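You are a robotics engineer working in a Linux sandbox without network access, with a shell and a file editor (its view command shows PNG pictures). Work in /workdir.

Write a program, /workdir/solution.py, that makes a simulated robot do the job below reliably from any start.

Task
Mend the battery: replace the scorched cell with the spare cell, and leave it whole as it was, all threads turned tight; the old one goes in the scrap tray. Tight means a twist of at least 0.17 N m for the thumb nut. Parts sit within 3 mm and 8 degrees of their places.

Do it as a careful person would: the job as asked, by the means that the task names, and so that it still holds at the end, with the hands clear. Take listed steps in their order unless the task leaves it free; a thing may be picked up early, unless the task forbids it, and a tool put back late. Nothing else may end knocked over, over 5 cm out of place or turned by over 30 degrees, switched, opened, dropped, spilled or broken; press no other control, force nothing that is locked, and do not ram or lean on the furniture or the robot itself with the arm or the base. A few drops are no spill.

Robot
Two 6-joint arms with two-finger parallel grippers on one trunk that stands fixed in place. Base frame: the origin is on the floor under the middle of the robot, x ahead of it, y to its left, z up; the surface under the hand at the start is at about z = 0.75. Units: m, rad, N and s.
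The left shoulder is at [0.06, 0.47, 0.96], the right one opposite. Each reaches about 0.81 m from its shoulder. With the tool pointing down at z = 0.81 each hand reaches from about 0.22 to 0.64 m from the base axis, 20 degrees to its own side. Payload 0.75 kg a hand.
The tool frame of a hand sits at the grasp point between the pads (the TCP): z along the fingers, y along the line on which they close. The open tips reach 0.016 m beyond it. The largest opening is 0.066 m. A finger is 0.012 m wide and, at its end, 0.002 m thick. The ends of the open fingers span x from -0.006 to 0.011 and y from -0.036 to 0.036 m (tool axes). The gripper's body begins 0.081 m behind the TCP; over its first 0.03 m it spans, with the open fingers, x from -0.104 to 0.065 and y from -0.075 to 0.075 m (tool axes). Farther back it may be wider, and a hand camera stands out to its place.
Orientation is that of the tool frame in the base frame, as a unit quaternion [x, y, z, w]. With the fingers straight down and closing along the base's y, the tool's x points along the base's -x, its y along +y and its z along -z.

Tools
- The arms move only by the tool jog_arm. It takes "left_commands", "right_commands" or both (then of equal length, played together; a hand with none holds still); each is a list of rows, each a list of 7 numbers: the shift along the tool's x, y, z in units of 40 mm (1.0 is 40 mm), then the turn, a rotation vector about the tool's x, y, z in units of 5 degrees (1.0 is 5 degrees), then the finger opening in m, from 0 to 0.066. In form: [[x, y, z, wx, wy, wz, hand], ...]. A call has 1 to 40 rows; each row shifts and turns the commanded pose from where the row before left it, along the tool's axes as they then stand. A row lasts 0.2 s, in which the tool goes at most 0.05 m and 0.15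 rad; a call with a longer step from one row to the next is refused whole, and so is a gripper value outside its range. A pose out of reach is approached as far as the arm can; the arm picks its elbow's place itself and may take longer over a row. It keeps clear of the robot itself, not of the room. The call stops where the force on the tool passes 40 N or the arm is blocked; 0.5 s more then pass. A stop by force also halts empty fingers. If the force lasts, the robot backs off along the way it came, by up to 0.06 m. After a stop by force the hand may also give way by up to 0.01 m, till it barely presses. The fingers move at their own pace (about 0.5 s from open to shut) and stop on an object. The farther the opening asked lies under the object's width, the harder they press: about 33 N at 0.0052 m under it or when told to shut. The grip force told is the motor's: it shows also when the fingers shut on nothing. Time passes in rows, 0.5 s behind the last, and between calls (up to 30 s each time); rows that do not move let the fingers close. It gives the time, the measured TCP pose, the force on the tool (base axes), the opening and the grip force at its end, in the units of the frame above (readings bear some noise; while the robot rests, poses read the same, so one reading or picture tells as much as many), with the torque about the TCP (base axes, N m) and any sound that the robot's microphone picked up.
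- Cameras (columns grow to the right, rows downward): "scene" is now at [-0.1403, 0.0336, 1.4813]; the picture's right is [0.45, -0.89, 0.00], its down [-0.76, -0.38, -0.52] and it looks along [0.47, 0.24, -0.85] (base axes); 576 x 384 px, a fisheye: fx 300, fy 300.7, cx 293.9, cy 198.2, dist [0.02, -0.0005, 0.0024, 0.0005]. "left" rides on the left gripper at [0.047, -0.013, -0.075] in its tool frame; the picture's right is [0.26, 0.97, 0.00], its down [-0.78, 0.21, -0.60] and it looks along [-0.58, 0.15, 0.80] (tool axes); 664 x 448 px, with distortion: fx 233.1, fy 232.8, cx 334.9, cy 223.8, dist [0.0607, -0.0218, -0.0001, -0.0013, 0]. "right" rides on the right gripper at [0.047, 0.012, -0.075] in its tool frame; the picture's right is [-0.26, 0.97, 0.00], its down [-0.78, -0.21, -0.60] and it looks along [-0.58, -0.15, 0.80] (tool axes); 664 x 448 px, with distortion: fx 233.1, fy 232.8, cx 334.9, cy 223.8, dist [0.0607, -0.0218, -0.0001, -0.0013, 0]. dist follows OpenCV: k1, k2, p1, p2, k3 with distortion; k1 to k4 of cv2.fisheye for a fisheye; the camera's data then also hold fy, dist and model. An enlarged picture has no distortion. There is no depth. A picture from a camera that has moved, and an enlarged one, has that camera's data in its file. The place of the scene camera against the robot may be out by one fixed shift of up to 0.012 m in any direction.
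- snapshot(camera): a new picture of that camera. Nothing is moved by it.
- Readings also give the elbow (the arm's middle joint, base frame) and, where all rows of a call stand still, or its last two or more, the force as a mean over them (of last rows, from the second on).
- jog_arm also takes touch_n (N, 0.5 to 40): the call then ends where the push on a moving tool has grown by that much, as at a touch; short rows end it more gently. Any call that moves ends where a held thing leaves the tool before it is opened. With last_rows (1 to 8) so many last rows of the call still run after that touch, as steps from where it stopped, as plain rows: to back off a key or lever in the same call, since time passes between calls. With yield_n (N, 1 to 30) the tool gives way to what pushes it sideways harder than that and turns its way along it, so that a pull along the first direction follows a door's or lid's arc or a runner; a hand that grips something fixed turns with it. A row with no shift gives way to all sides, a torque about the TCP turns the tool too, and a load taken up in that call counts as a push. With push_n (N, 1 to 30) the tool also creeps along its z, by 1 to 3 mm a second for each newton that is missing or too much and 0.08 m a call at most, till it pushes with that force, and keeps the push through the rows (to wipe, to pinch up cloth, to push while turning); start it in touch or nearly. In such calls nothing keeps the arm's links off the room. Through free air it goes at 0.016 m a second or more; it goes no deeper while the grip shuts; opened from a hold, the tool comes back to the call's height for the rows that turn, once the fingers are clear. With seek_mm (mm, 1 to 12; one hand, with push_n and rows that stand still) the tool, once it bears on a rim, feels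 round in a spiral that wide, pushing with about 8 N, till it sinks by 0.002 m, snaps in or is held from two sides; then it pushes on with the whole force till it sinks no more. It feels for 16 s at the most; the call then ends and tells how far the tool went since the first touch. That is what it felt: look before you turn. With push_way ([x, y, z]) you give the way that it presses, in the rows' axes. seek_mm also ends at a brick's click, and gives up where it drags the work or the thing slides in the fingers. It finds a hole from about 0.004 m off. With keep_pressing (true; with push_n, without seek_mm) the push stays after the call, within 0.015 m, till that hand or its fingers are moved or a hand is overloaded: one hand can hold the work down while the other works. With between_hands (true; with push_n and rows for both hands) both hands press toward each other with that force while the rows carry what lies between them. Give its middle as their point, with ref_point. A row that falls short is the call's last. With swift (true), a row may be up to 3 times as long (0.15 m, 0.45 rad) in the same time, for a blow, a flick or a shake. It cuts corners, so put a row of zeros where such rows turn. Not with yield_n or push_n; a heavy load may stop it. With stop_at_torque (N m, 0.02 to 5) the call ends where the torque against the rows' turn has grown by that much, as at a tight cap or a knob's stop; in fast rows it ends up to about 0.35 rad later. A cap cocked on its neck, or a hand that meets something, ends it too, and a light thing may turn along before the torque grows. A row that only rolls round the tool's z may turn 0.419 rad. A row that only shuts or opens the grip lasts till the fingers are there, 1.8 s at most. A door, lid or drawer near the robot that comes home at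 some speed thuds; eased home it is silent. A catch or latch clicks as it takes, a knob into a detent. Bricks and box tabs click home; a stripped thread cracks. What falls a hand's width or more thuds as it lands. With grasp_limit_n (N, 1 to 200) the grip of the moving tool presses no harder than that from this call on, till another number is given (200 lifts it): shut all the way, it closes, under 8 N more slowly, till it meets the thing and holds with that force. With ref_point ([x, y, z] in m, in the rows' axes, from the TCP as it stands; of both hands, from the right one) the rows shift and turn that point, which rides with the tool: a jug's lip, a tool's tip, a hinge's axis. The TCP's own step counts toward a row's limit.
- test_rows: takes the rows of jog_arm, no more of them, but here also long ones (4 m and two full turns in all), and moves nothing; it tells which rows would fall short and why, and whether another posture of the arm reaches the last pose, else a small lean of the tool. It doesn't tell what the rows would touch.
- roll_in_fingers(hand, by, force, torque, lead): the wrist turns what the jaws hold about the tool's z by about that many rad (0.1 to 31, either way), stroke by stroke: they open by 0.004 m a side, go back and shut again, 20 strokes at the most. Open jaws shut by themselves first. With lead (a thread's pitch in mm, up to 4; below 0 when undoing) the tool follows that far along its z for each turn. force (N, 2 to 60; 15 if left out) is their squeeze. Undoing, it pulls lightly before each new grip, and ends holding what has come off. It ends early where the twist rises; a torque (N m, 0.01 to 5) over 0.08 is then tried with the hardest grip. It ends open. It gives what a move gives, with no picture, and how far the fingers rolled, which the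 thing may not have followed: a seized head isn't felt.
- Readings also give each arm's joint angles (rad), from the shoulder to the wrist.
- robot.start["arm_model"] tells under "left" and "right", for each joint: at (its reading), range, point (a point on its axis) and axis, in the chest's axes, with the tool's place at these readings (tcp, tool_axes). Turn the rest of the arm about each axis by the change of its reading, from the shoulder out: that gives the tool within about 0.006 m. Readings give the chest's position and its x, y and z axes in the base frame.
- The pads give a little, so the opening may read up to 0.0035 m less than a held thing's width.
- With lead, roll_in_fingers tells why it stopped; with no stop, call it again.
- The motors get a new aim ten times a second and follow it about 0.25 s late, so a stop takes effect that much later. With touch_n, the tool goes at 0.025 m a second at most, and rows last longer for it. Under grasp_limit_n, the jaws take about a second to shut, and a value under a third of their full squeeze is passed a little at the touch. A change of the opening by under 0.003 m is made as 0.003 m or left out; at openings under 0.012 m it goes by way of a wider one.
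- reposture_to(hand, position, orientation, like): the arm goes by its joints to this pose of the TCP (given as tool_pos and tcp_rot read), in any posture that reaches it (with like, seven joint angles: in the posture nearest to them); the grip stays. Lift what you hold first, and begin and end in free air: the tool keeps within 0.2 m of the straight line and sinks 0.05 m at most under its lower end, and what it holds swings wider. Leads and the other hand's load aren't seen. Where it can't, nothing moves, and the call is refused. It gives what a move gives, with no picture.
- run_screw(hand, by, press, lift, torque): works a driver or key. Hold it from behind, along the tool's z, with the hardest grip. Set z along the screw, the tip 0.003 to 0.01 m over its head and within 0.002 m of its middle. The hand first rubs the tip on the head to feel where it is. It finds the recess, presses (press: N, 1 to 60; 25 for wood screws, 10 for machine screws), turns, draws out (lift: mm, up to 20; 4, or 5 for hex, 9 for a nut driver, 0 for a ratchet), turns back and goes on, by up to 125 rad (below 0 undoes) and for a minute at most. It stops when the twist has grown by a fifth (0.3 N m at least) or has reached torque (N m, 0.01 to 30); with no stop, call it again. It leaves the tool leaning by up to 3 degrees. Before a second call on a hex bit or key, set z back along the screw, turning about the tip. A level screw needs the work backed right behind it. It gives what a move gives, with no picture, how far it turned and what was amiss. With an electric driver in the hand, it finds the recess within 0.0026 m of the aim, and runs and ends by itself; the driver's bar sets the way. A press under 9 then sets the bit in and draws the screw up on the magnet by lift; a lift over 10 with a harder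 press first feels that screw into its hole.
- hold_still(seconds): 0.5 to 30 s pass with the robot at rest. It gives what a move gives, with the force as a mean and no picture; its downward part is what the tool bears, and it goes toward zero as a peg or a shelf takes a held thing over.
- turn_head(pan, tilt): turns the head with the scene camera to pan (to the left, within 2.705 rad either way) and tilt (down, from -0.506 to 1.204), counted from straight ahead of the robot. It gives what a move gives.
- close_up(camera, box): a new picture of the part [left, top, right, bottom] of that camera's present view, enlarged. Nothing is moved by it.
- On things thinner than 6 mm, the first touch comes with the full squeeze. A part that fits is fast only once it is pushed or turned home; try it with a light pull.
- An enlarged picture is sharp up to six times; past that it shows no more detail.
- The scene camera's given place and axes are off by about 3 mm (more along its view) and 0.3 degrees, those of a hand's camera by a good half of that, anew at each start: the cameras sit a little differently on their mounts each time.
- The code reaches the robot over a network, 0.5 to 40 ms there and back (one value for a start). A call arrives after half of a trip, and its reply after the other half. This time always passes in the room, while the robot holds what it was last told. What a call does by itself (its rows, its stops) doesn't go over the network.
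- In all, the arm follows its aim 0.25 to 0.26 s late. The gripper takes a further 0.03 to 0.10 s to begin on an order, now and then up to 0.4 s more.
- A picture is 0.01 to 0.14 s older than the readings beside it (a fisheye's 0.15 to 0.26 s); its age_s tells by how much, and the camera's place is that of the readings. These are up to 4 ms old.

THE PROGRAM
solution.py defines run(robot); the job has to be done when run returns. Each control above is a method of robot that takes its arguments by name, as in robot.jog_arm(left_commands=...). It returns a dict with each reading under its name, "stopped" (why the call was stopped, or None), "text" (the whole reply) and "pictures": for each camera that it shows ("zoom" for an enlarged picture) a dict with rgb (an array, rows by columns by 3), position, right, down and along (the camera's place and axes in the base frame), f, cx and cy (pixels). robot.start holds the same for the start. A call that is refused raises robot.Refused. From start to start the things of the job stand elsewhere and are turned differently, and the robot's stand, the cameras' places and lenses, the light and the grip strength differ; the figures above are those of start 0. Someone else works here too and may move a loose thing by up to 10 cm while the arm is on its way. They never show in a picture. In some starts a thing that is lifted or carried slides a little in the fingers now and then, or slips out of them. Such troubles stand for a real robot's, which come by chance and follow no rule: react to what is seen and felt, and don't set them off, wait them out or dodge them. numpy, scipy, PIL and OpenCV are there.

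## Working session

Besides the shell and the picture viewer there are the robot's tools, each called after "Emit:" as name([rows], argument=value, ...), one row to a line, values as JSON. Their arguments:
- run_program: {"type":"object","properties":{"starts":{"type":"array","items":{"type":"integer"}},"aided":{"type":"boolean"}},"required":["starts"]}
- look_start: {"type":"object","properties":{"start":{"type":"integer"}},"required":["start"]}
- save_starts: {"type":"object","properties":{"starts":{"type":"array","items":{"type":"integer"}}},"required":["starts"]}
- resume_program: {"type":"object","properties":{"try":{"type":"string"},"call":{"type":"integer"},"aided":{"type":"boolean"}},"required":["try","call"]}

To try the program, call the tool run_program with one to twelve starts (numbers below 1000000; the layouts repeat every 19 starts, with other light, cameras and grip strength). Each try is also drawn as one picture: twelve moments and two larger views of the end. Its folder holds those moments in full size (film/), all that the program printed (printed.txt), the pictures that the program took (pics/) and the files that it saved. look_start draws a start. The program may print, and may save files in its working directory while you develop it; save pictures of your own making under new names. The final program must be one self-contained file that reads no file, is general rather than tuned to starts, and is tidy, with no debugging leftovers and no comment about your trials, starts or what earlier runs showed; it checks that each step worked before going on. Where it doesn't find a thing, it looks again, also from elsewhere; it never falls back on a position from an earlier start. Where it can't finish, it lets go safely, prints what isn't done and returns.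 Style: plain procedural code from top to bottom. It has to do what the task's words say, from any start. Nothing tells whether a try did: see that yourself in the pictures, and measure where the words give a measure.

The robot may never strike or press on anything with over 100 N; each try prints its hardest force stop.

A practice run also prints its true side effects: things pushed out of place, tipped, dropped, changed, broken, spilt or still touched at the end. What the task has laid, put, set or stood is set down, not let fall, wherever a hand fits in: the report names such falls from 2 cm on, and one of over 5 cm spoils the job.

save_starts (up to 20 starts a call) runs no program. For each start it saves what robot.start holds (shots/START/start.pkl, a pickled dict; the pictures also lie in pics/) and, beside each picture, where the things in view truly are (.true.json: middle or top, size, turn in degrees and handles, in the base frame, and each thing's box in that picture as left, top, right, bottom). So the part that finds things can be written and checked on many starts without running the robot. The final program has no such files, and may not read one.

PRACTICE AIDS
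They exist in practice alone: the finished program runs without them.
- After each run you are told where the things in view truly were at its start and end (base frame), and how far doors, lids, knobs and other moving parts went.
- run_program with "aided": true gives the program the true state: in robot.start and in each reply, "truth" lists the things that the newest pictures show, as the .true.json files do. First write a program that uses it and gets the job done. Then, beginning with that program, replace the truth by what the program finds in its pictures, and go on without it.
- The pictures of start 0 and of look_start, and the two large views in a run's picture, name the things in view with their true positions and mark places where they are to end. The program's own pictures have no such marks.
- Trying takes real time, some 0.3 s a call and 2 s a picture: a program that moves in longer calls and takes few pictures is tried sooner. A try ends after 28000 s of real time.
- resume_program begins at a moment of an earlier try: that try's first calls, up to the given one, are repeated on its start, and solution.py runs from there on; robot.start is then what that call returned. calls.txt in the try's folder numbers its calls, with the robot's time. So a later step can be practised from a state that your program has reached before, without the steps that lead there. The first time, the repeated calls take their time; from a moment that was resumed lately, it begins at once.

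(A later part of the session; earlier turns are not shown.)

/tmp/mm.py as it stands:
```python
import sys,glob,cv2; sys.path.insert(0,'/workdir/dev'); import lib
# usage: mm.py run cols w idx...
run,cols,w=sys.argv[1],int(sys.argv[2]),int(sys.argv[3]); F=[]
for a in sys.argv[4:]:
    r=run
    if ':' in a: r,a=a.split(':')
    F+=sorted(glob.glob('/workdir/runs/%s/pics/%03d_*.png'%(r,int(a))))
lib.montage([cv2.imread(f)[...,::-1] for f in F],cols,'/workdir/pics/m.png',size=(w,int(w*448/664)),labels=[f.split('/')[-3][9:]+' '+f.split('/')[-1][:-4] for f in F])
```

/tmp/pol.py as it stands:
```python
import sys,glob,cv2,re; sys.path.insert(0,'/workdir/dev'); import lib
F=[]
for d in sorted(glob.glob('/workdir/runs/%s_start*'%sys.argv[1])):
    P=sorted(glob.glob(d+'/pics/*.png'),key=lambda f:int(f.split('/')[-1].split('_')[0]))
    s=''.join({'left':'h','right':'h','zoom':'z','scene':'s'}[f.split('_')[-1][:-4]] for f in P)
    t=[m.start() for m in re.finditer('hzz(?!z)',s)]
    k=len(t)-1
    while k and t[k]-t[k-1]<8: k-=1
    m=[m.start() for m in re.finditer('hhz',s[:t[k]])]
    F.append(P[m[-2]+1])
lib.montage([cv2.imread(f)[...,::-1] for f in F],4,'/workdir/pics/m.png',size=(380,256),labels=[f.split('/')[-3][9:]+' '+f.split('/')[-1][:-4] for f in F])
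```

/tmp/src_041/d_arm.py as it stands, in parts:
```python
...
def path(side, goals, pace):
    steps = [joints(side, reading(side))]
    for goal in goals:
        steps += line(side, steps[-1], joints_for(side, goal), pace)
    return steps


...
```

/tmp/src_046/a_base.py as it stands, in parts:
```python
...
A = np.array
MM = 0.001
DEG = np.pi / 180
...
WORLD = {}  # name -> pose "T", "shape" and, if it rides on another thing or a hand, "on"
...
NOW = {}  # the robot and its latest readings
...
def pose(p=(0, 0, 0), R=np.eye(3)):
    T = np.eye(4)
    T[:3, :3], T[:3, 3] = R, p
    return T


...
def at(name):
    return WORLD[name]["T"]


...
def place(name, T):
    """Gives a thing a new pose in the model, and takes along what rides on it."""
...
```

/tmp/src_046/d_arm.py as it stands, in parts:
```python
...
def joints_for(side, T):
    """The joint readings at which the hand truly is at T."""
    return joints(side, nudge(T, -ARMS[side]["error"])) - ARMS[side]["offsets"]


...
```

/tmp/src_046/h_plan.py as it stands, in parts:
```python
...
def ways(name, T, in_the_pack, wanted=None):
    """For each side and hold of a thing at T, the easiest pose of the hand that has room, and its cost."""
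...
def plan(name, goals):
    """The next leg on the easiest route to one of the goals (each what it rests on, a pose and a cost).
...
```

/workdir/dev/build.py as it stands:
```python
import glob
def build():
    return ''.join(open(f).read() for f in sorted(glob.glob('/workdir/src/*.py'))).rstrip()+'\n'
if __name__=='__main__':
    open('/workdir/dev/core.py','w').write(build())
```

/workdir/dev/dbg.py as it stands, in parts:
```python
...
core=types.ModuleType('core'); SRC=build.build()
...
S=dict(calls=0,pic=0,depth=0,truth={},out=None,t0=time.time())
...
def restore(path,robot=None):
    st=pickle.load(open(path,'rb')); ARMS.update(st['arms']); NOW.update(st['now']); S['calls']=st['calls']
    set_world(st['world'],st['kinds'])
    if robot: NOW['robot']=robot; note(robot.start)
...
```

Emit:
run_program(starts=[323,324,325,326,327,328,329,330,331,332,333,334])

```text
start 323: the program ran to its end; ended at 753 s after 663 calls; force stops 0; side effects: none; picture: runs/046_start323/film.png
truly, at the start (base frame, m): spare cell middle [0.316, 0.106, 0.788], turned -173.0 degrees; contact board middle [0.4, -0.11, 0.842], turned -90.0 degrees; pack cover middle [0.4, -0.11, 0.837], turned -90.0 degrees; thumb nut middle [0.4, -0.022, 0.848], turned -90.0 degrees; thumb nut middle [0.4, -0.198, 0.848], turned -90.0 degrees; scrap top [0.329, 0.251, 0.754], turned -89.0 degrees; scrap tray middle [0.329, 0.251, 0.764], turned -89.0 degrees; battery pack holder middle [0.4, -0.11, 0.801], turned -90.0 degrees; motor power cord middle [0.563, 0.242, 0.758]; repair board middle [0.38, -0.08, 0.76], turned -90.0 degrees; table tennis ball middle [0.637, -0.18, 0.816], turned -90.0 degrees; small plastic cup middle [0.637, -0.18, 0.774], turned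 -90.0 degrees; battery pack leaflet middle [0.345, -0.516, 0.883], turned -92.0 degrees; yellow link wire middle [0.631, -0.094, 0.755]; bench power switch middle [0.575, 0.45, 0.781], turned to 10.0 degrees (shut -10.0, open 10.0); wire coupler middle [0.694, 0.048, 0.753], turned -173.0 degrees
truly, at the end (base frame, m): lithium cell middle [0.4, -0.053, 0.798], turned -92.0 degrees; lithium cell middle [0.399, -0.09, 0.798], turned -92.0 degrees; spare cell middle [0.398, -0.129, 0.798], turned -167.0 degrees; lithium cell middle [0.397, -0.166, 0.798], turned -92.0 degrees; contact board middle [0.398, -0.11, 0.842], turned -92.0 degrees; pack cover middle [0.399, -0.11, 0.837], turned -92.0 degrees; thumb nut middle [0.401, -0.021, 0.848], turned 174.0 degrees; thumb nut middle [0.396, -0.197, 0.848], turned -6.0 degrees; scorched cell middle [0.327, 0.258, 0.763], turned 1.0 degrees; scrap top [0.329, 0.251, 0.754], turned -89.0 degrees; battery pack leaflet middle [0.345, -0.516, 0.883], turned -92.0 degrees; scrap tray middle [0.329, 0.251, 0.764], turned -89.0 degrees; battery pack holder middle [0.398, -0.109, 0.801], turned -92.0 degrees; repair board middle [0.381, -0.08, 0.76], turned -90.0 degrees
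truly, parts that move: bench power switch turns from -10 (shut) to 10 (open) degrees: 10 at the start, 10 to 10 on the way, 10 at the end
Trouble: the nut on the red post is not where it was thought to be.

start 324: the program ran to its end; ended at 696 s after 588 calls; force stops 0; side effects: none; picture: runs/046_start324/film.png
truly, at the start (base frame, m): spare cell middle [0.27, -0.058, 0.788], turned -102.0 degrees; contact board middle [0.35, -0.06, 0.842], turned -90.0 degrees; pack cover middle [0.35, -0.06, 0.837], turned -90.0 degrees; thumb nut middle [0.35, 0.028, 0.848], turned -90.0 degrees; thumb nut middle [0.35, -0.148, 0.848], turned -90.0 degrees; scrap top [0.348, 0.28, 0.754], turned -78.0 degrees; battery pack holder middle [0.35, -0.06, 0.801], turned -90.0 degrees; table tennis ball middle [0.587, -0.13, 0.816], turned -90.0 degrees; repair board middle [0.33, -0.03, 0.76], turned -90.0 degrees; small plastic cup middle [0.587, -0.13, 0.774], turned -90.0 degrees; scrap tray middle [0.348, 0.28, 0.764], turned -78.0 degrees; yellow link wire middle [0.581, -0.044, 0.755]; barrel power plug middle [0.52, 0.097, 0.761], turned -124.0 degrees; taped wire joint middle [0.541, 0.046, 0.755], turned -104.0 degrees; table tennis ball middle [0.565, -0.395, 0.774], turned -90.0 degrees; barrel power jack middle [0.546, 0.079, 0.76], turned -124.0 degrees
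truly, at the end (base frame, m): contact board middle [0.35, -0.054, 0.842], turned -89.0 degrees; pack cover middle [0.35, -0.054, 0.837], turned -88.0 degrees; thumb nut middle [0.347, 0.034, 0.848], turned -24.0 degrees; thumb nut middle [0.351, -0.142, 0.848], turned 25.0 degrees; scorched cell middle [0.351, 0.281, 0.763], turned -168.0 degrees; scrap top [0.348, 0.28, 0.754], turned -78.0 degrees; battery pack leaflet middle [0.312, -0.513, 0.883], turned -81.0 degrees; scrap tray middle [0.348, 0.28, 0.764], turned -78.0 degrees; motor power cord middle [0.513, 0.292, 0.758]; battery pack holder middle [0.349, -0.054, 0.801], turned -88.0 degrees; table tennis ball middle [0.565, -0.395, 0.774], turned -90.0 degrees; table tennis ball middle [0.548, -0.48, 0.774], turned -90.0 degrees
truly, parts that move: bench power switch turns from -10 (shut) to 10 (open) degrees: 10 at the start, 10 to 10 on the way, 10 at the end

start 325: the program ran to its end; ended at 1181 s after 794 calls; force stops 0; side effects: none; picture: runs/046_start325/film.png
truly, at the start (base frame, m): lithium cell middle [0.45, -0.041, 0.798], turned -90.0 degrees; spare cell middle [0.452, 0.113, 0.788], turned 120.0 degrees; lithium cell middle [0.45, -0.117, 0.798], turned -90.0 degrees; contact board middle [0.45, -0.06, 0.842], turned -90.0 degrees; pack cover middle [0.45, -0.06, 0.837], turned -90.0 degrees; thumb nut middle [0.45, 0.028, 0.848], turned -90.0 degrees; thumb nut middle [0.45, -0.148, 0.848], turned -90.0 degrees; scorched cell middle [0.45, -0.079, 0.798], turned -90.0 degrees; scrap top [0.375, 0.27, 0.754], turned -96.0 degrees; scrap tray middle [0.375, 0.27, 0.764], turned -96.0 degrees; battery pack holder middle [0.45, -0.06, 0.801], turned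 -90.0 degrees; repair board middle [0.43, -0.03, 0.76], turned -90.0 degrees; motor power cord middle [0.613, 0.292, 0.758]; battery pack leaflet middle [0.429, -0.467, 0.883], turned -96.0 degrees; taped wire joint middle [0.641, 0.046, 0.755], turned -104.0 degrees; table tennis ball middle [0.687, -0.13, 0.816], turned -90.0 degrees
truly, at the end (base frame, m): lithium cell middle [0.45, -0.006, 0.798], turned -88.0 degrees; lithium cell middle [0.452, -0.043, 0.798], turned -87.0 degrees; spare cell middle [0.453, -0.081, 0.798], turned 121.0 degrees; lithium cell middle [0.455, -0.119, 0.798], turned -87.0 degrees; contact board middle [0.453, -0.063, 0.842], turned -88.0 degrees; pack cover middle [0.453, -0.063, 0.837], turned -88.0 degrees; thumb nut middle [0.449, 0.026, 0.848], turned 121.0 degrees; thumb nut middle [0.456, -0.15, 0.848], turned -138.0 degrees; scorched cell middle [0.377, 0.27, 0.763], turned 174.0 degrees; scrap top [0.377, 0.269, 0.754], turned -95.0 degrees; battery pack leaflet middle [0.429, -0.467, 0.883], turned -96.0 degrees; scrap tray middle [0.377, 0.269, 0.764], turned -95.0 degrees

start 326: the program ran to its end; ended at 628 s after 524 calls; force stops 0; side effects: none; picture: runs/046_start326/film.png
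truly, at the start (base frame, m): lithium cell middle [0.4, -0.041, 0.798], turned -90.0 degrees; spare cell middle [0.329, -0.061, 0.788], turned -70.0 degrees; lithium cell middle [0.4, -0.117, 0.798], turned -90.0 degrees; contact board middle [0.4, -0.06, 0.842], turned -90.0 degrees; pack cover middle [0.4, -0.06, 0.837], turned -90.0 degrees; thumb nut middle [0.4, 0.028, 0.848], turned -90.0 degrees; thumb nut middle [0.4, -0.148, 0.848], turned -90.0 degrees; scorched cell middle [0.4, -0.079, 0.798], turned -90.0 degrees; scrap top [0.384, 0.299, 0.754], turned -81.0 degrees; battery pack holder middle [0.4, -0.06, 0.801], turned -90.0 degrees; repair board middle [0.38, -0.03, 0.76], turned -90.0 degrees; table tennis ball middle [0.637, -0.13, 0.816], turned -90.0 degrees; small plastic cup middle [0.637, -0.13, 0.774], turned -90.0 degrees; scrap tray middle [0.384, 0.299, 0.764], turned -81.0 degrees; yellow link wire middle [0.631, -0.044, 0.755]; taped wire joint middle [0.591, 0.046, 0.755], turned -104.0 degrees
truly, at the end (base frame, m): contact board middle [0.4, -0.058, 0.842], turned -89.0 degrees; pack cover middle [0.4, -0.058, 0.837], turned -89.0 degrees; thumb nut middle [0.399, 0.03, 0.848], turned 13.0 degrees; thumb nut middle [0.401, -0.146, 0.848], turned 50.0 degrees; scorched cell middle [0.383, 0.296, 0.763], turned -171.0 degrees; scrap top [0.384, 0.299, 0.754], turned -81.0 degrees; battery pack leaflet middle [0.389, -0.523, 0.883], turned -89.0 degrees; scrap tray middle [0.384, 0.299, 0.764], turned -81.0 degrees; battery pack holder middle [0.4, -0.058, 0.801], turned -89.0 degrees
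truly, parts that move: bench power switch turns from -10 (shut) to 10 (open) degrees: 10 at the start, 10 to 10 on the way, 10 at the end

start 327: the program ran to its end; ended at 616 s after 522 calls; force stops 0; side effects: none; picture: runs/046_start327/film.png
truly, at the start (base frame, m): spare cell middle [0.307, 0.08, 0.788], turned -179.0 degrees; contact board middle [0.35, -0.06, 0.842], turned -90.0 degrees; pack cover middle [0.35, -0.06, 0.837], turned -90.0 degrees; thumb nut middle [0.35, 0.028, 0.848], turned -90.0 degrees; thumb nut middle [0.35, -0.148, 0.848], turned -90.0 degrees; scrap top [0.276, 0.273, 0.754], turned -103.0 degrees; battery pack holder middle [0.35, -0.06, 0.801], turned -90.0 degrees; repair board middle [0.33, -0.03, 0.76], turned -90.0 degrees; table tennis ball middle [0.587, -0.13, 0.816], turned -90.0 degrees; small plastic cup middle [0.587, -0.13, 0.774], turned -90.0 degrees; scrap tray middle [0.276, 0.273, 0.764], turned -103.0 degrees; yellow link wire middle [0.581, -0.044, 0.755]; taped wire joint middle [0.541, 0.046, 0.755], turned -104.0 degrees; white return wire middle [0.588, -0.023, 0.754]; barrel power plug middle [0.52, 0.097, 0.761], turned -124.0 degrees; battery pack leaflet middle [0.327, -0.506, 0.883], turned -94.0 degrees
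truly, at the end (base frame, m): contact board middle [0.35, -0.057, 0.842], turned -89.0 degrees; pack cover middle [0.35, -0.057, 0.837], turned -89.0 degrees; thumb nut middle [0.348, 0.032, 0.848], turned 12.0 degrees; thumb nut middle [0.351, -0.144, 0.848], turned 29.0 degrees; scorched cell middle [0.274, 0.269, 0.763], turned 166.0 degrees; scrap top [0.277, 0.272, 0.754], turned -103.0 degrees; battery pack leaflet middle [0.327, -0.506, 0.883], turned -94.0 degrees; scrap tray middle [0.277, 0.272, 0.764], turned -103.0 degrees; motor power cord middle [0.513, 0.292, 0.758]; battery pack holder middle [0.349, -0.056, 0.801], turned -89.0 degrees
truly, parts that move: bench power switch turns from -10 (shut) to 10 (open) degrees: 10 at the start, 10 to 10 on the way, 10 at the end

start 328: the program ran to its end; ended at 1144 s after 748 calls; force stops 0; side effects: none; picture: runs/046_start328/film.png
truly, at the start (base frame, m): spare cell middle [0.462, 0.115, 0.788], turned -81.0 degrees; lithium cell middle [0.45, -0.117, 0.798], turned -90.0 degrees; contact board middle [0.45, -0.06, 0.842], turned -90.0 degrees; pack cover middle [0.45, -0.06, 0.837], turned -90.0 degrees; thumb nut middle [0.45, 0.028, 0.848], turned -90.0 degrees; thumb nut middle [0.45, -0.148, 0.848], turned -90.0 degrees; scorched cell middle [0.45, -0.079, 0.798], turned -90.0 degrees; scrap top [0.397, 0.284, 0.754], turned -99.0 degrees; battery pack holder middle [0.45, -0.06, 0.801], turned -90.0 degrees; repair board middle [0.43, -0.03, 0.76], turned -90.0 degrees; scrap tray middle [0.397, 0.284, 0.764], turned -99.0 degrees; battery pack leaflet middle [0.435, -0.468, 0.883], turned -87.0 degrees; barrel power plug middle [0.62, 0.097, 0.761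], turned -124.0 degrees; table tennis ball middle [0.687, -0.13, 0.816], turned -90.0 degrees; motor power cord middle [0.613, 0.292, 0.758]; barrel power jack middle [0.646, 0.079, 0.76], turned -124.0 degrees
truly, at the end (base frame, m): contact board middle [0.449, -0.054, 0.842], turned -83.0 degrees; pack cover middle [0.448, -0.055, 0.837], turned -83.0 degrees; thumb nut middle [0.438, 0.032, 0.848], turned -16.0 degrees; thumb nut middle [0.459, -0.142, 0.848], turned 2.0 degrees; scorched cell middle [0.399, 0.281, 0.763], turned 171.0 degrees; scrap top [0.397, 0.284, 0.754], turned -99.0 degrees; battery pack leaflet middle [0.435, -0.468, 0.883], turned -87.0 degrees; scrap tray middle [0.397, 0.284, 0.764], turned -99.0 degrees

start 329: the program ran to its end; ended at 637 s after 553 calls; force stops 0; side effects: none; picture: runs/046_start329/film.png
truly, at the start (base frame, m): spare cell middle [0.419, -0.296, 0.782], turned -159.0 degrees; contact board middle [0.35, -0.16, 0.842], turned -90.0 degrees; pack cover middle [0.35, -0.16, 0.837], turned -90.0 degrees; thumb nut middle [0.35, -0.072, 0.848], turned -90.0 degrees; thumb nut middle [0.35, -0.248, 0.848], turned -90.0 degrees; scrap top [0.331, 0.215, 0.754], turned -77.0 degrees; battery pack holder middle [0.35, -0.16, 0.801], turned -90.0 degrees; repair board middle [0.33, -0.13, 0.76], turned -90.0 degrees; barrel power plug middle [0.52, -0.003, 0.761], turned -124.0 degrees; barrel power jack middle [0.546, -0.021, 0.76], turned -124.0 degrees; taped wire joint middle [0.541, -0.054, 0.755], turned -104.0 degrees; scrap tray middle [0.331, 0.215, 0.764], turned -77.0 degrees; red spare wire middle [0.58, -0.016, 0.759]; orange extension wire middle [0.584,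 -0.017, 0.76]; brown extension wire middle [0.585, -0.019, 0.76]; motor power cord middle [0.513, 0.192, 0.758]
truly, at the end (base frame, m): contact board middle [0.353, -0.158, 0.842], turned -89.0 degrees; pack cover middle [0.353, -0.158, 0.837], turned -89.0 degrees; thumb nut middle [0.351, -0.07, 0.848], turned 13.0 degrees; thumb nut middle [0.354, -0.246, 0.848], turned 2.0 degrees; scorched cell middle [0.327, 0.214, 0.763], turned 13.0 degrees; scrap top [0.332, 0.215, 0.754], turned -77.0 degrees; battery pack leaflet middle [0.312, -0.584, 0.883], turned -83.0 degrees; scrap tray middle [0.332, 0.215, 0.764], turned -77.0 degrees; battery pack holder middle [0.353, -0.158, 0.801], turned -89.0 degrees; repair board middle [0.331, -0.129, 0.76], turned -90.0 degrees; table tennis ball middle [0.587, -0.23, 0.816], turned -90.0 degrees; motor power cord middle [0.513, 0.192, 0.758]
truly, parts that move: bench power switch turns from -10 (shut) to 10 (open) degrees: 10 at the start, 10 to 10 on the way, 10 at the end

start 330: the program ran to its end; ended at 720 s after 599 calls; force stops 0; side effects: none; picture: runs/046_start330/film.png
truly, at the start (base frame, m): spare cell middle [0.549, 0.19, 0.761], turned -93.0 degrees; lithium cell middle [0.45, -0.067, 0.798], turned -90.0 degrees; contact board middle [0.45, -0.01, 0.842], turned -90.0 degrees; pack cover middle [0.45, -0.01, 0.837], turned -90.0 degrees; thumb nut middle [0.45, 0.078, 0.848], turned -90.0 degrees; thumb nut middle [0.45, -0.098, 0.848], turned -90.0 degrees; scorched cell middle [0.45, -0.029, 0.798], turned -90.0 degrees; scrap top [0.391, 0.352, 0.754], turned -121.0 degrees; battery pack holder middle [0.45, -0.01, 0.801], turned -90.0 degrees;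 repair board middle [0.43, 0.02, 0.76], turned -90.0 degrees; scrap tray middle [0.391, 0.352, 0.764], turned -121.0 degrees; table tennis ball middle [0.687, -0.08, 0.816], turned -90.0 degrees; small plastic cup middle [0.687, -0.08, 0.774], turned -90.0 degrees; battery pack leaflet middle [0.409, -0.465, 0.883], turned -86.0 degrees; yellow link wire middle [0.681, 0.006, 0.755]; taped wire joint middle [0.641, 0.096, 0.755], turned -104.0 degrees
truly, at the end (base frame, m): contact board middle [0.457, -0.007, 0.842], turned -87.0 degrees; pack cover middle [0.457, -0.007, 0.837], turned -87.0 degrees; thumb nut middle [0.453, 0.08, 0.848], turned 3.0 degrees; thumb nut middle [0.46, -0.096, 0.848], turned 37.0 degrees; scorched cell middle [0.391, 0.35, 0.763], turned -31.0 degrees; scrap top [0.391, 0.352, 0.754], turned -121.0 degrees; battery pack leaflet middle [0.409, -0.465, 0.883], turned -86.0 degrees; scrap tray middle [0.391, 0.352, 0.764], turned -121.0 degrees
truly, parts that move: bench power switch turns from -10 (shut) to 10 (open) degrees: 10 at the start, 10 to 10 on the way, 10 at the end; run button slides from 0 (shut) to 1 (open) mm: -0 at the start, -0 to -0 on the way, -0 at the end

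start 331: the program ran to its end; ended at 662 s after 536 calls; force stops 0; side effects: none; picture: runs/046_start331/film.png
truly, at the start (base frame, m): spare cell middle [0.317, 0.079, 0.788], turned 47.0 degrees; contact board middle [0.4, -0.01, 0.842], turned -90.0 degrees; pack cover middle [0.4, -0.01, 0.837], turned -90.0 degrees; thumb nut middle [0.4, 0.078, 0.848], turned -90.0 degrees; thumb nut middle [0.4, -0.098, 0.848], turned -90.0 degrees; scrap top [0.331, 0.344, 0.754], turned -78.0 degrees; battery pack holder middle [0.4, -0.01, 0.801], turned -90.0 degrees; repair board middle [0.38, 0.02, 0.76], turned -90.0 degrees; scrap tray middle [0.331, 0.344, 0.764], turned -78.0 degrees; barrel power plug middle [0.57, 0.147, 0.761], turned -124.0 degrees; table tennis ball middle [0.637, -0.08, 0.816], turned -90.0 degrees; motor power cord middle [0.563, 0.342, 0.758]; barrel power jack middle [0.596, 0.129, 0.76], turned -124.0 degrees; taped wire joint middle [0.591, 0.096, 0.755], turned -104.0 degrees; small plastic cup middle [0.637, -0.08, 0.774], turned -90.0 degrees; red spare wire middle [0.63, 0.134, 0.759]
truly, at the end (base frame, m): contact board middle [0.403, -0.009, 0.842], turned -87.0 degrees; pack cover middle [0.403, -0.009, 0.837], turned -88.0 degrees; thumb nut middle [0.399, 0.079, 0.848], turned -3.0 degrees; thumb nut middle [0.407, -0.097, 0.848], turned -79.0 degrees; scorched cell middle [0.331, 0.342, 0.763], turned -168.0 degrees; scrap top [0.332, 0.344, 0.754], turned -78.0 degrees; battery pack leaflet middle [0.394, -0.467, 0.883], turned -91.0 degrees; scrap tray middle [0.332, 0.344, 0.764], turned -78.0 degrees
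Trouble: no hand has a way to move the board.

start 332: the program ran to its end; ended at 754 s after 643 calls; force stops 0; side effects: none; picture: runs/046_start332/film.png
truly, at the start (base frame, m): spare cell middle [0.265, 0.065, 0.759], turned 91.0 degrees; contact board middle [0.4, -0.06, 0.842], turned -90.0 degrees; pack cover middle [0.4, -0.06, 0.837], turned -90.0 degrees; thumb nut middle [0.4, 0.028, 0.848], turned -90.0 degrees; thumb nut middle [0.4, -0.148, 0.848], turned -90.0 degrees; scrap top [0.366, 0.267, 0.754], turned -91.0 degrees; battery pack holder middle [0.4, -0.06, 0.801], turned -90.0 degrees; repair board middle [0.38, -0.03, 0.76], turned -90.0 degrees; table tennis ball middle [0.637, -0.13, 0.816], turned -90.0 degrees; small plastic cup middle [0.637, -0.13, 0.774], turned -90.0 degrees; battery pack leaflet middle [0.376, -0.497, 0.883], turned -94.0 degrees; scrap tray middle [0.366, 0.267, 0.764], turned -91.0 degrees; yellow link wire middle [0.631, -0.044, 0.755]; table tennis ball middle [0.615, -0.395, 0.774], turned -90.0 degrees; taped wire joint middle [0.591, 0.046, 0.755], turned -104.0 degrees; barrel power plug middle [0.57, 0.097, 0.761], turned -124.0 degrees
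truly, at the end (base frame, m): contact board middle [0.404, -0.056, 0.842], turned -86.0 degrees; pack cover middle [0.404, -0.056, 0.837], turned -86.0 degrees; thumb nut middle [0.398, 0.031, 0.848], turned -31.0 degrees; thumb nut middle [0.409, -0.145, 0.848], turned 39.0 degrees; scorched cell middle [0.367, 0.267, 0.763], turned 179.0 degrees; scrap top [0.367, 0.267, 0.754], turned -91.0 degrees; battery pack leaflet middle [0.376, -0.497, 0.883], turned -94.0 degrees; scrap tray middle [0.367, 0.267, 0.764], turned -91.0 degrees; battery pack holder middle [0.404, -0.057, 0.801], turned -86.0 degrees; motor power cord middle [0.563, 0.292, 0.758]

start 333: the program ran to its end; ended at 1200 s after 808 calls; force stops 0; side effects: none; picture: runs/046_start333/film.png
truly, at the start (base frame, m): lithium cell middle [0.45, -0.053, 0.798], turned -90.0 degrees; lithium cell middle [0.45, -0.091, 0.798], turned -90.0 degrees; spare cell middle [0.464, 0.154, 0.759], turned 180.0 degrees; lithium cell middle [0.45, -0.167, 0.798], turned -90.0 degrees; contact board middle [0.45, -0.11, 0.842], turned -90.0 degrees; pack cover middle [0.45, -0.11, 0.837], turned -90.0 degrees; thumb nut middle [0.45, -0.022, 0.848], turned -90.0 degrees; thumb nut middle [0.45, -0.198, 0.848], turned -90.0 degrees; scorched cell middle [0.45, -0.129, 0.798], turned -90.0 degrees; scrap top [0.403, 0.262, 0.754], turned -96.0 degrees; battery pack holder middle [0.45, -0.11, 0.801], turned -90.0 degrees; repair board middle [0.43, -0.08, 0.76], turned -90.0 degrees; scrap tray middle [0.403, 0.262, 0.764], turned -96.0 degrees; table tennis ball middle [0.687, -0.18, 0.816], turned -90.0 degrees; barrel power plug middle [0.62, 0.047, 0.761], turned -124.0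 degrees; taped wire joint middle [0.641, -0.004, 0.755], turned -104.0 degrees
truly, at the end (base frame, m): lithium cell middle [0.452, -0.044, 0.798], turned -89.0 degrees; lithium cell middle [0.453, -0.082, 0.798], turned -89.0 degrees; spare cell middle [0.453, -0.121, 0.798], turned -17.0 degrees; lithium cell middle [0.454, -0.158, 0.798], turned -91.0 degrees; contact board middle [0.454, -0.101, 0.842], turned -89.0 degrees; pack cover middle [0.454, -0.102, 0.837], turned -89.0 degrees; thumb nut middle [0.451, -0.013, 0.848], turned -100.0 degrees; thumb nut middle [0.455, -0.189, 0.848], turned 176.0 degrees; scorched cell middle [0.404, 0.26, 0.763], turned 174.0 degrees; scrap top [0.403, 0.261, 0.754], turned -96.0 degrees; battery pack leaflet middle [0.442, -0.525, 0.883], turned -92.0 degrees; scrap tray middle [0.403, 0.261, 0.764], turned -96.0 degrees; battery pack holder middle [0.453, -0.101, 0.801], turned -89.0 degrees
Trouble: the left arm was stopped in row 5 (left hand): the held thing left the tool; the commanded pose is now the measured one.

start 334: the program ran to its end; ended at 653 s after 568 calls; force stops 0; side effects: none; picture: runs/046_start334/film.png
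truly, at the start (base frame, m): spare cell middle [0.383, -0.206, 0.788], turned 141.0 degrees; lithium cell middle [0.45, -0.217, 0.798], turned -90.0 degrees; contact board middle [0.45, -0.16, 0.842], turned -90.0 degrees; pack cover middle [0.45, -0.16, 0.837], turned -90.0 degrees; thumb nut middle [0.45, -0.072, 0.848], turned -90.0 degrees; thumb nut middle [0.45, -0.248, 0.848], turned -90.0 degrees; scrap top [0.423, 0.178, 0.754], turned -82.0 degrees; scrap tray middle [0.423, 0.178, 0.764], turned -82.0 degrees; battery pack holder middle [0.45, -0.16, 0.801], turned -90.0 degrees; repair board middle [0.43, -0.13, 0.76], turned -90.0 degrees; battery pack leaflet middle [0.44, -0.619, 0.883], turned -97.0 degrees; table tennis ball middle [0.687, -0.23, 0.816], turned -90.0 degrees; small plastic cup middle [0.687, -0.23, 0.774], turned -90.0 degrees; barrel power plug middle [0.62, -0.003, 0.761], turned -124.0 degrees
truly, at the end (base frame, m): lithium cell middle [0.447, -0.101, 0.798], turned -87.0 degrees; lithium cell middle [0.449, -0.139, 0.798], turned -87.0 degrees; spare cell middle [0.451, -0.176, 0.798], turned 169.0 degrees; lithium cell middle [0.453, -0.214, 0.798], turned -87.0 degrees; contact board middle [0.451, -0.158, 0.842], turned -87.0 degrees; pack cover middle [0.45, -0.157, 0.837], turned -87.0 degrees; thumb nut middle [0.446, -0.07, 0.848], turned 21.0 degrees; thumb nut middle [0.454, -0.246, 0.848], turned 173.0 degrees; scorched cell middle [0.431, 0.176, 0.763], turned 8.0 degrees; scrap top [0.423, 0.178, 0.754], turned -82.0 degrees; battery pack holder middle [0.45, -0.158, 0.801], turned -87.0 degrees; scrap tray middle [0.423, 0.178, 0.764], turned -82.0 degrees; battery pack leaflet middle [0.44, -0.619, 0.883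], turned -97.0 degrees; repair board middle [0.431, -0.129, 0.76], turned -90.0 degrees
```

```bash
cd /workdir && python /tmp/pol.py 046; for s in 323 331 333; do echo "$s: $(ls runs/046_start$s/pics | grep scene.png | sed 's/_scene.png//' | tr '\n' ' ')"; done
```

```text
323: 000 005 006 008 260 537 
331: 000 005 006 008 241 352 
333: 000 005 006 008 361 447 
```

View /workdir/pics/m.png

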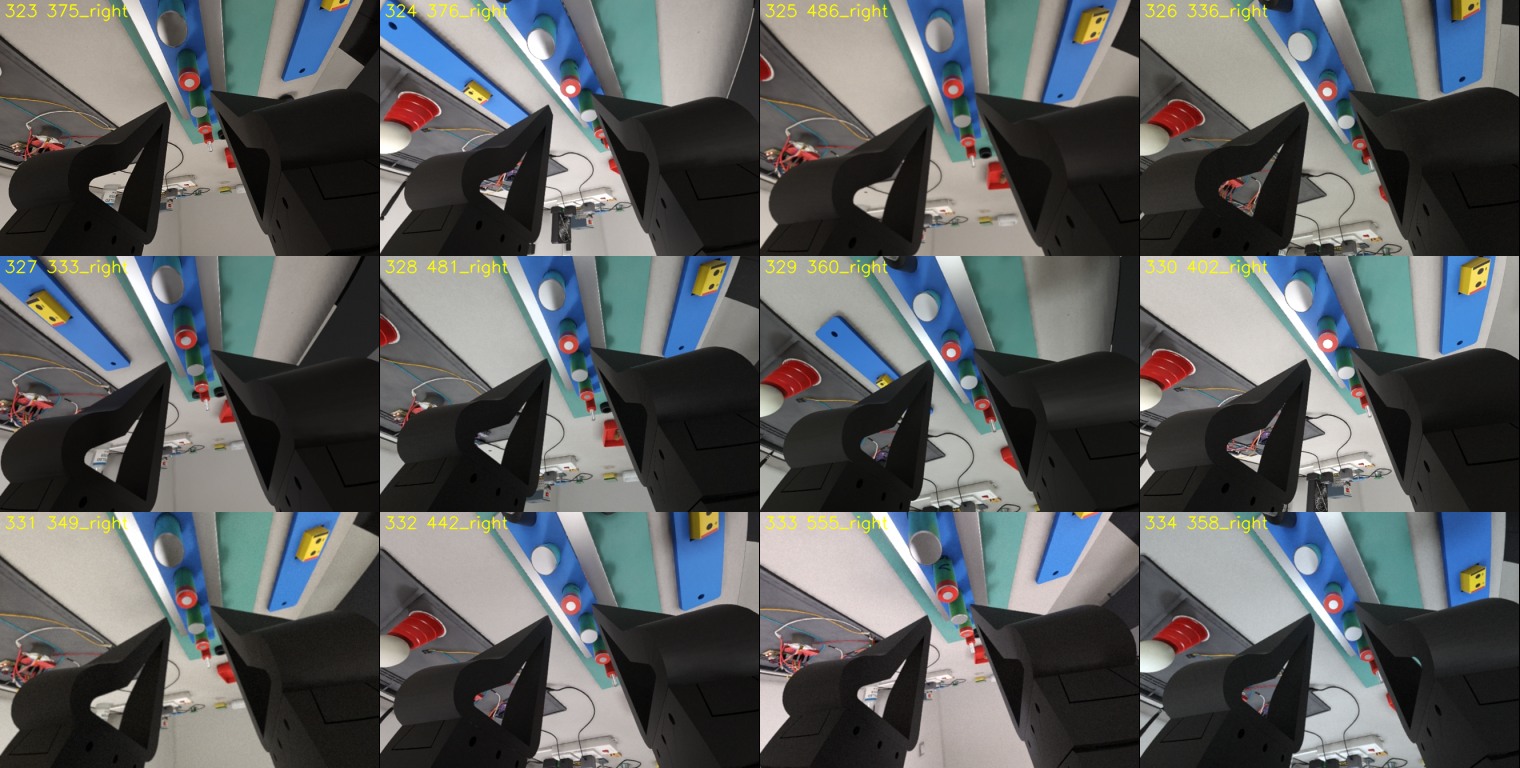

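```bash
cd /workdir && export OMP_NUM_THREADS=1 && cat > /tmp/t48.py <<'E'
import sys,json,os,glob; sys.path.insert(0,'/workdir/dev'); os.chdir('/tmp/w')
from dbg import *
import dbg
dbg.S['out']=open('/dev/null','w')
for f in sorted(glob.glob('/workdir/runs/04[24]_start*/cp_put_in_spare.pkl')):
    restore(f); NOW['setbacks']=0; n=int(f.split('start')[1].split('/')[0])
    T=at('board'); goal=at('holder')@WORLD['board']['seat']
    a=core.ways('board',T,False); b=core.ways('board',goal,True)
    both=[w for w in a if w in b]
    print(n,'L%d'%(n%19),(T[:2,3]/MM).round(),(goal[:2,3]/MM).round(),len(a),len(b),' '.join('%s%d/%d(e%.0f,%.0f)'%(w[0][0],*w[1],core.joints_for(w[0],a[w][1])[2]/DEG,core.joints_for(w[0],b[w][1])[2]/DEG) for w in both[:4]),len(both))
E
python /tmp/t48.py; python /tmp/mm.py 046_start331 3 500 353 046_start333:448 046_start333:443 046_start333:444 046_start323:535 046_start323:538
```

```text
110 L15 [ 473. -188.] [ 341. -162.] 4 12 r0/0(e67,89) r0/-10(e77,95) r0/-20(e85,101) r0/-30(e92,106) 4
111 L16 [ 300. -191.] [ 447. -165.] 9 11 r0/0(e102,63) r0/10(e96,52) r0/-10(e108,73) r180/0(e103,65) 8
113 L18 [ 309. -158.] [ 447. -115.] 10 9 r0/0(e97,55) r0/10(e90,42) r0/-10(e102,65) r180/0(e97,56) 8
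114 L0 [ 251. -132.] [ 387. -117.] 6 12 r0/0(e98,68) r0/10(e93,59) r180/0(e99,69) r180/-10(e94,60) 6
115 L1 [482. -97.] [348. -58.] 4 13 r0/-10(e56,72) r0/0(e43,65) r0/-20(e65,78) r0/-30(e72,83) 4
117 L3 [252. -69.] [399. -53.] 8 9 r0/0(e86,52) r0/10(e81,41) r180/0(e87,54) r180/-10(e82,43) 4
118 L4 [472. -98.] [343. -58.] 4 13 r0/-10(e56,71) r0/0(e44,64) r0/-20(e66,77) r0/-30(e74,83) 4
119 L5 [304. -68.] [447. -56.] 12 7 r0/0(e80,39) r0/-10(e85,51) r180/0(e81,41) r0/-20(e90,61) 5
120 L6 [ 488. -150.] [ 355. -157.] 4 12 r0/0(e56,87) r0/-10(e68,94) r0/-20(e77,100) r0/-30(e84,105) 4
122 L8 [257.  42.] [403.  -9.] 11 11 r180/0(e52,34) 1
125 L11 [ 302. -159.] [ 448. -155.] 9 11 r0/0(e100,65) r0/10(e94,55) r0/-10(e105,75) r180/0(e100,67) 8
126 L12 [ 488. -158.] [ 354. -108.] 4 12 r0/0(e59,77) r0/-10(e70,84) r0/-20(e79,90) r0/-30(e86,95) 4
300 L15 [ 282. -187.] [ 351. -149.] 6 12 r0/0(e109,89) r0/10(e104,82) r0/-10(e115,95) r180/0(e110,89) 6
312 L8 [328. -71.] [400. -11.] 10 10 r0/-10(e80,44) r180/10(e81,45) r0/-20(e85,53) r180/20(e86,54) 8
313 L9 [251. -67.] [398. -53.] 7 9 r0/0(e86,54) r0/10(e82,43) r180/0(e87,55) r180/-10(e83,45) 4
314 L10 [ 296. -124.] [ 433. -122.] 9 9 r0/0(e87,53) r0/10(e81,41) r0/-10(e92,64) r180/0(e88,55) 7
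315 L11 [ 298. -188.] [ 448. -167.] 9 11 r0/0(e103,66) r0/10(e97,55) r0/-10(e109,75) r180/0(e104,67) 8
316 L12 [ 476. -145.] [ 345. -109.] 4 12 r0/0(e58,77) r0/-10(e69,84) r0/-20(e77,90) r0/-30(e85,95) 4
317 L13 [ 253. -219.] [ 399. -205.] 6 12 r0/0(e116,85) r0/10(e111,77) r180/0(e117,86) r180/-10(e111,78) 6
318 L14 [ 255. -184.] [ 399. -157.] 6 12 r0/0(e110,78) r0/10(e105,69) r180/0(e111,79) r180/-10(e106,70) 6
319 L15 [ 485. -157.] [ 354. -157.] 4 12 r0/0(e62,89) r0/-10(e72,95) r0/-20(e81,101) r0/-30(e88,106) 4
320 L16 [ 305. -189.] [ 450. -158.] 9 11 r0/0(e103,63) r0/10(e96,52) r0/-10(e108,73) r180/0(e104,65) 8
321 L17 [ 347. -130.] [ 493. -114.] 11 7 r0/0(e84,36) r0/-10(e90,51) r180/0(e85,38) r0/-20(e96,63) 7
322 L18 [ 310. -128.] [ 451. -106.] 10 9 r0/0(e92,54) r0/10(e86,41) r0/-10(e97,64) r180/0(e93,55) 8
```

View /workdir/pics/m.png

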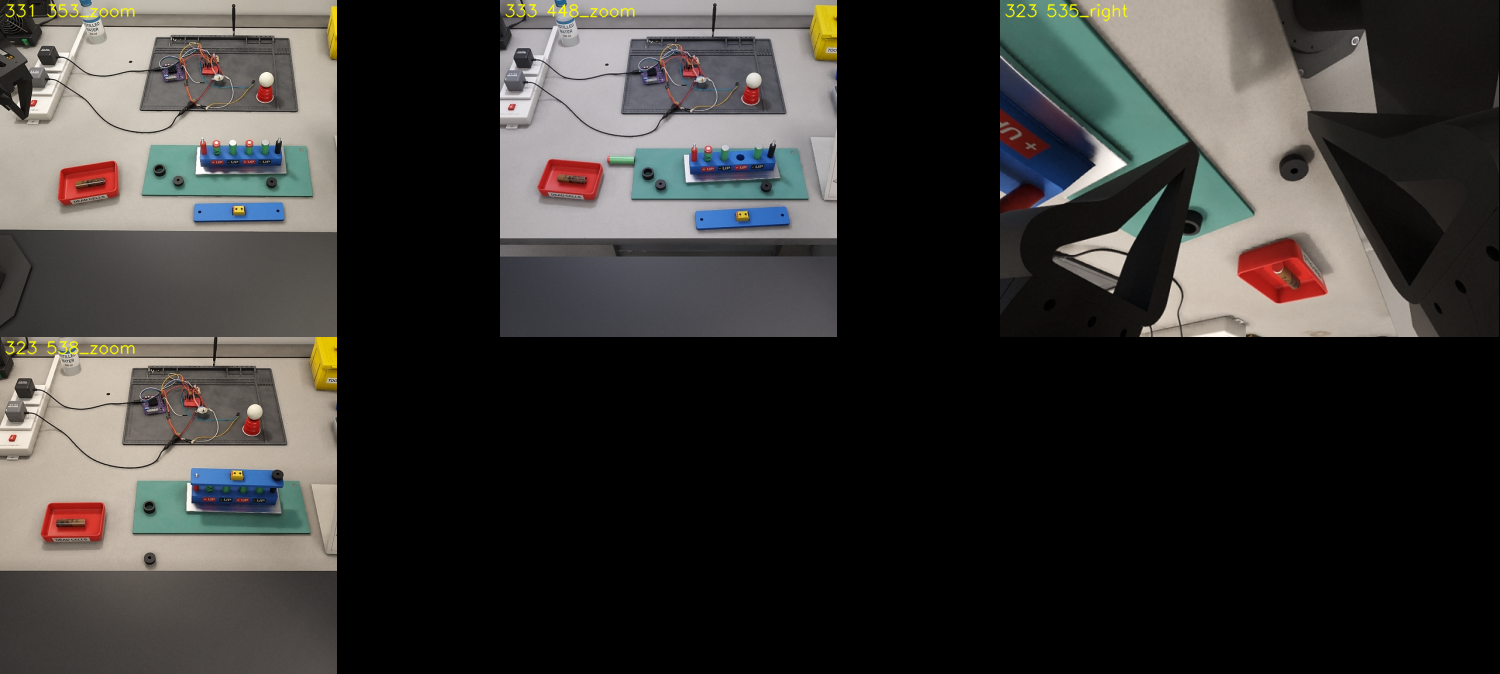

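```bash
cd /workdir && export OMP_NUM_THREADS=1 && cat > /tmp/t49.py <<'E'
import sys,json,os,glob; sys.path.insert(0,'/workdir/dev'); os.chdir('/tmp/w')
from dbg import *
import dbg
dbg.S['out']=open('/dev/null','w')
f='/workdir/runs/042_start122/cp_put_in_spare.pkl'
for lid in ((257,42),(257,-40),(250,-40)):
  out=[]
  for d in (0,4,8,14,20):
    restore(f); place('holder',pose([d*MM,d*MM,0])@at('holder')); T=at('board').copy(); T[:2,3]=A(lid)*MM; place('board',T)
    r='FAIL'
    for s in range(6):
        NOW['setbacks']=s
        try: p=core.plan('board',[('holder',at('holder')@WORLD['board']['seat'],0)]); r='s%d %s%s %s'%(s,p[0][0][0],p[0][1],'direct' if p[4] else 'relay'); break
        except core.Mishap: pass
    out.append('%d: %s'%(d,r))
  print(lid,' | '.join(out),flush=True)
E
python /tmp/t49.py
```

```text
(257, 42) 0: s0 r(180, 0) direct | 4: s0 r(0, 0) relay | 8: s0 r(0, 0) relay | 14: s0 r(0, 0) relay | 20: s0 r(0, 0) relay
(257, -40) 0: s0 r(180, 0) direct | 4: s0 r(0, 0) relay | 8: s0 r(0, 0) relay | 14: s0 r(0, 0) relay | 20: s0 r(0, 0) relay
(250, -40) 0: s0 r(180, 0) direct | 4: s0 r(0, 0) relay | 8: s0 r(0, 0) relay | 14: s0 r(0, 0) relay | 20: s0 r(0, 0) relay
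```

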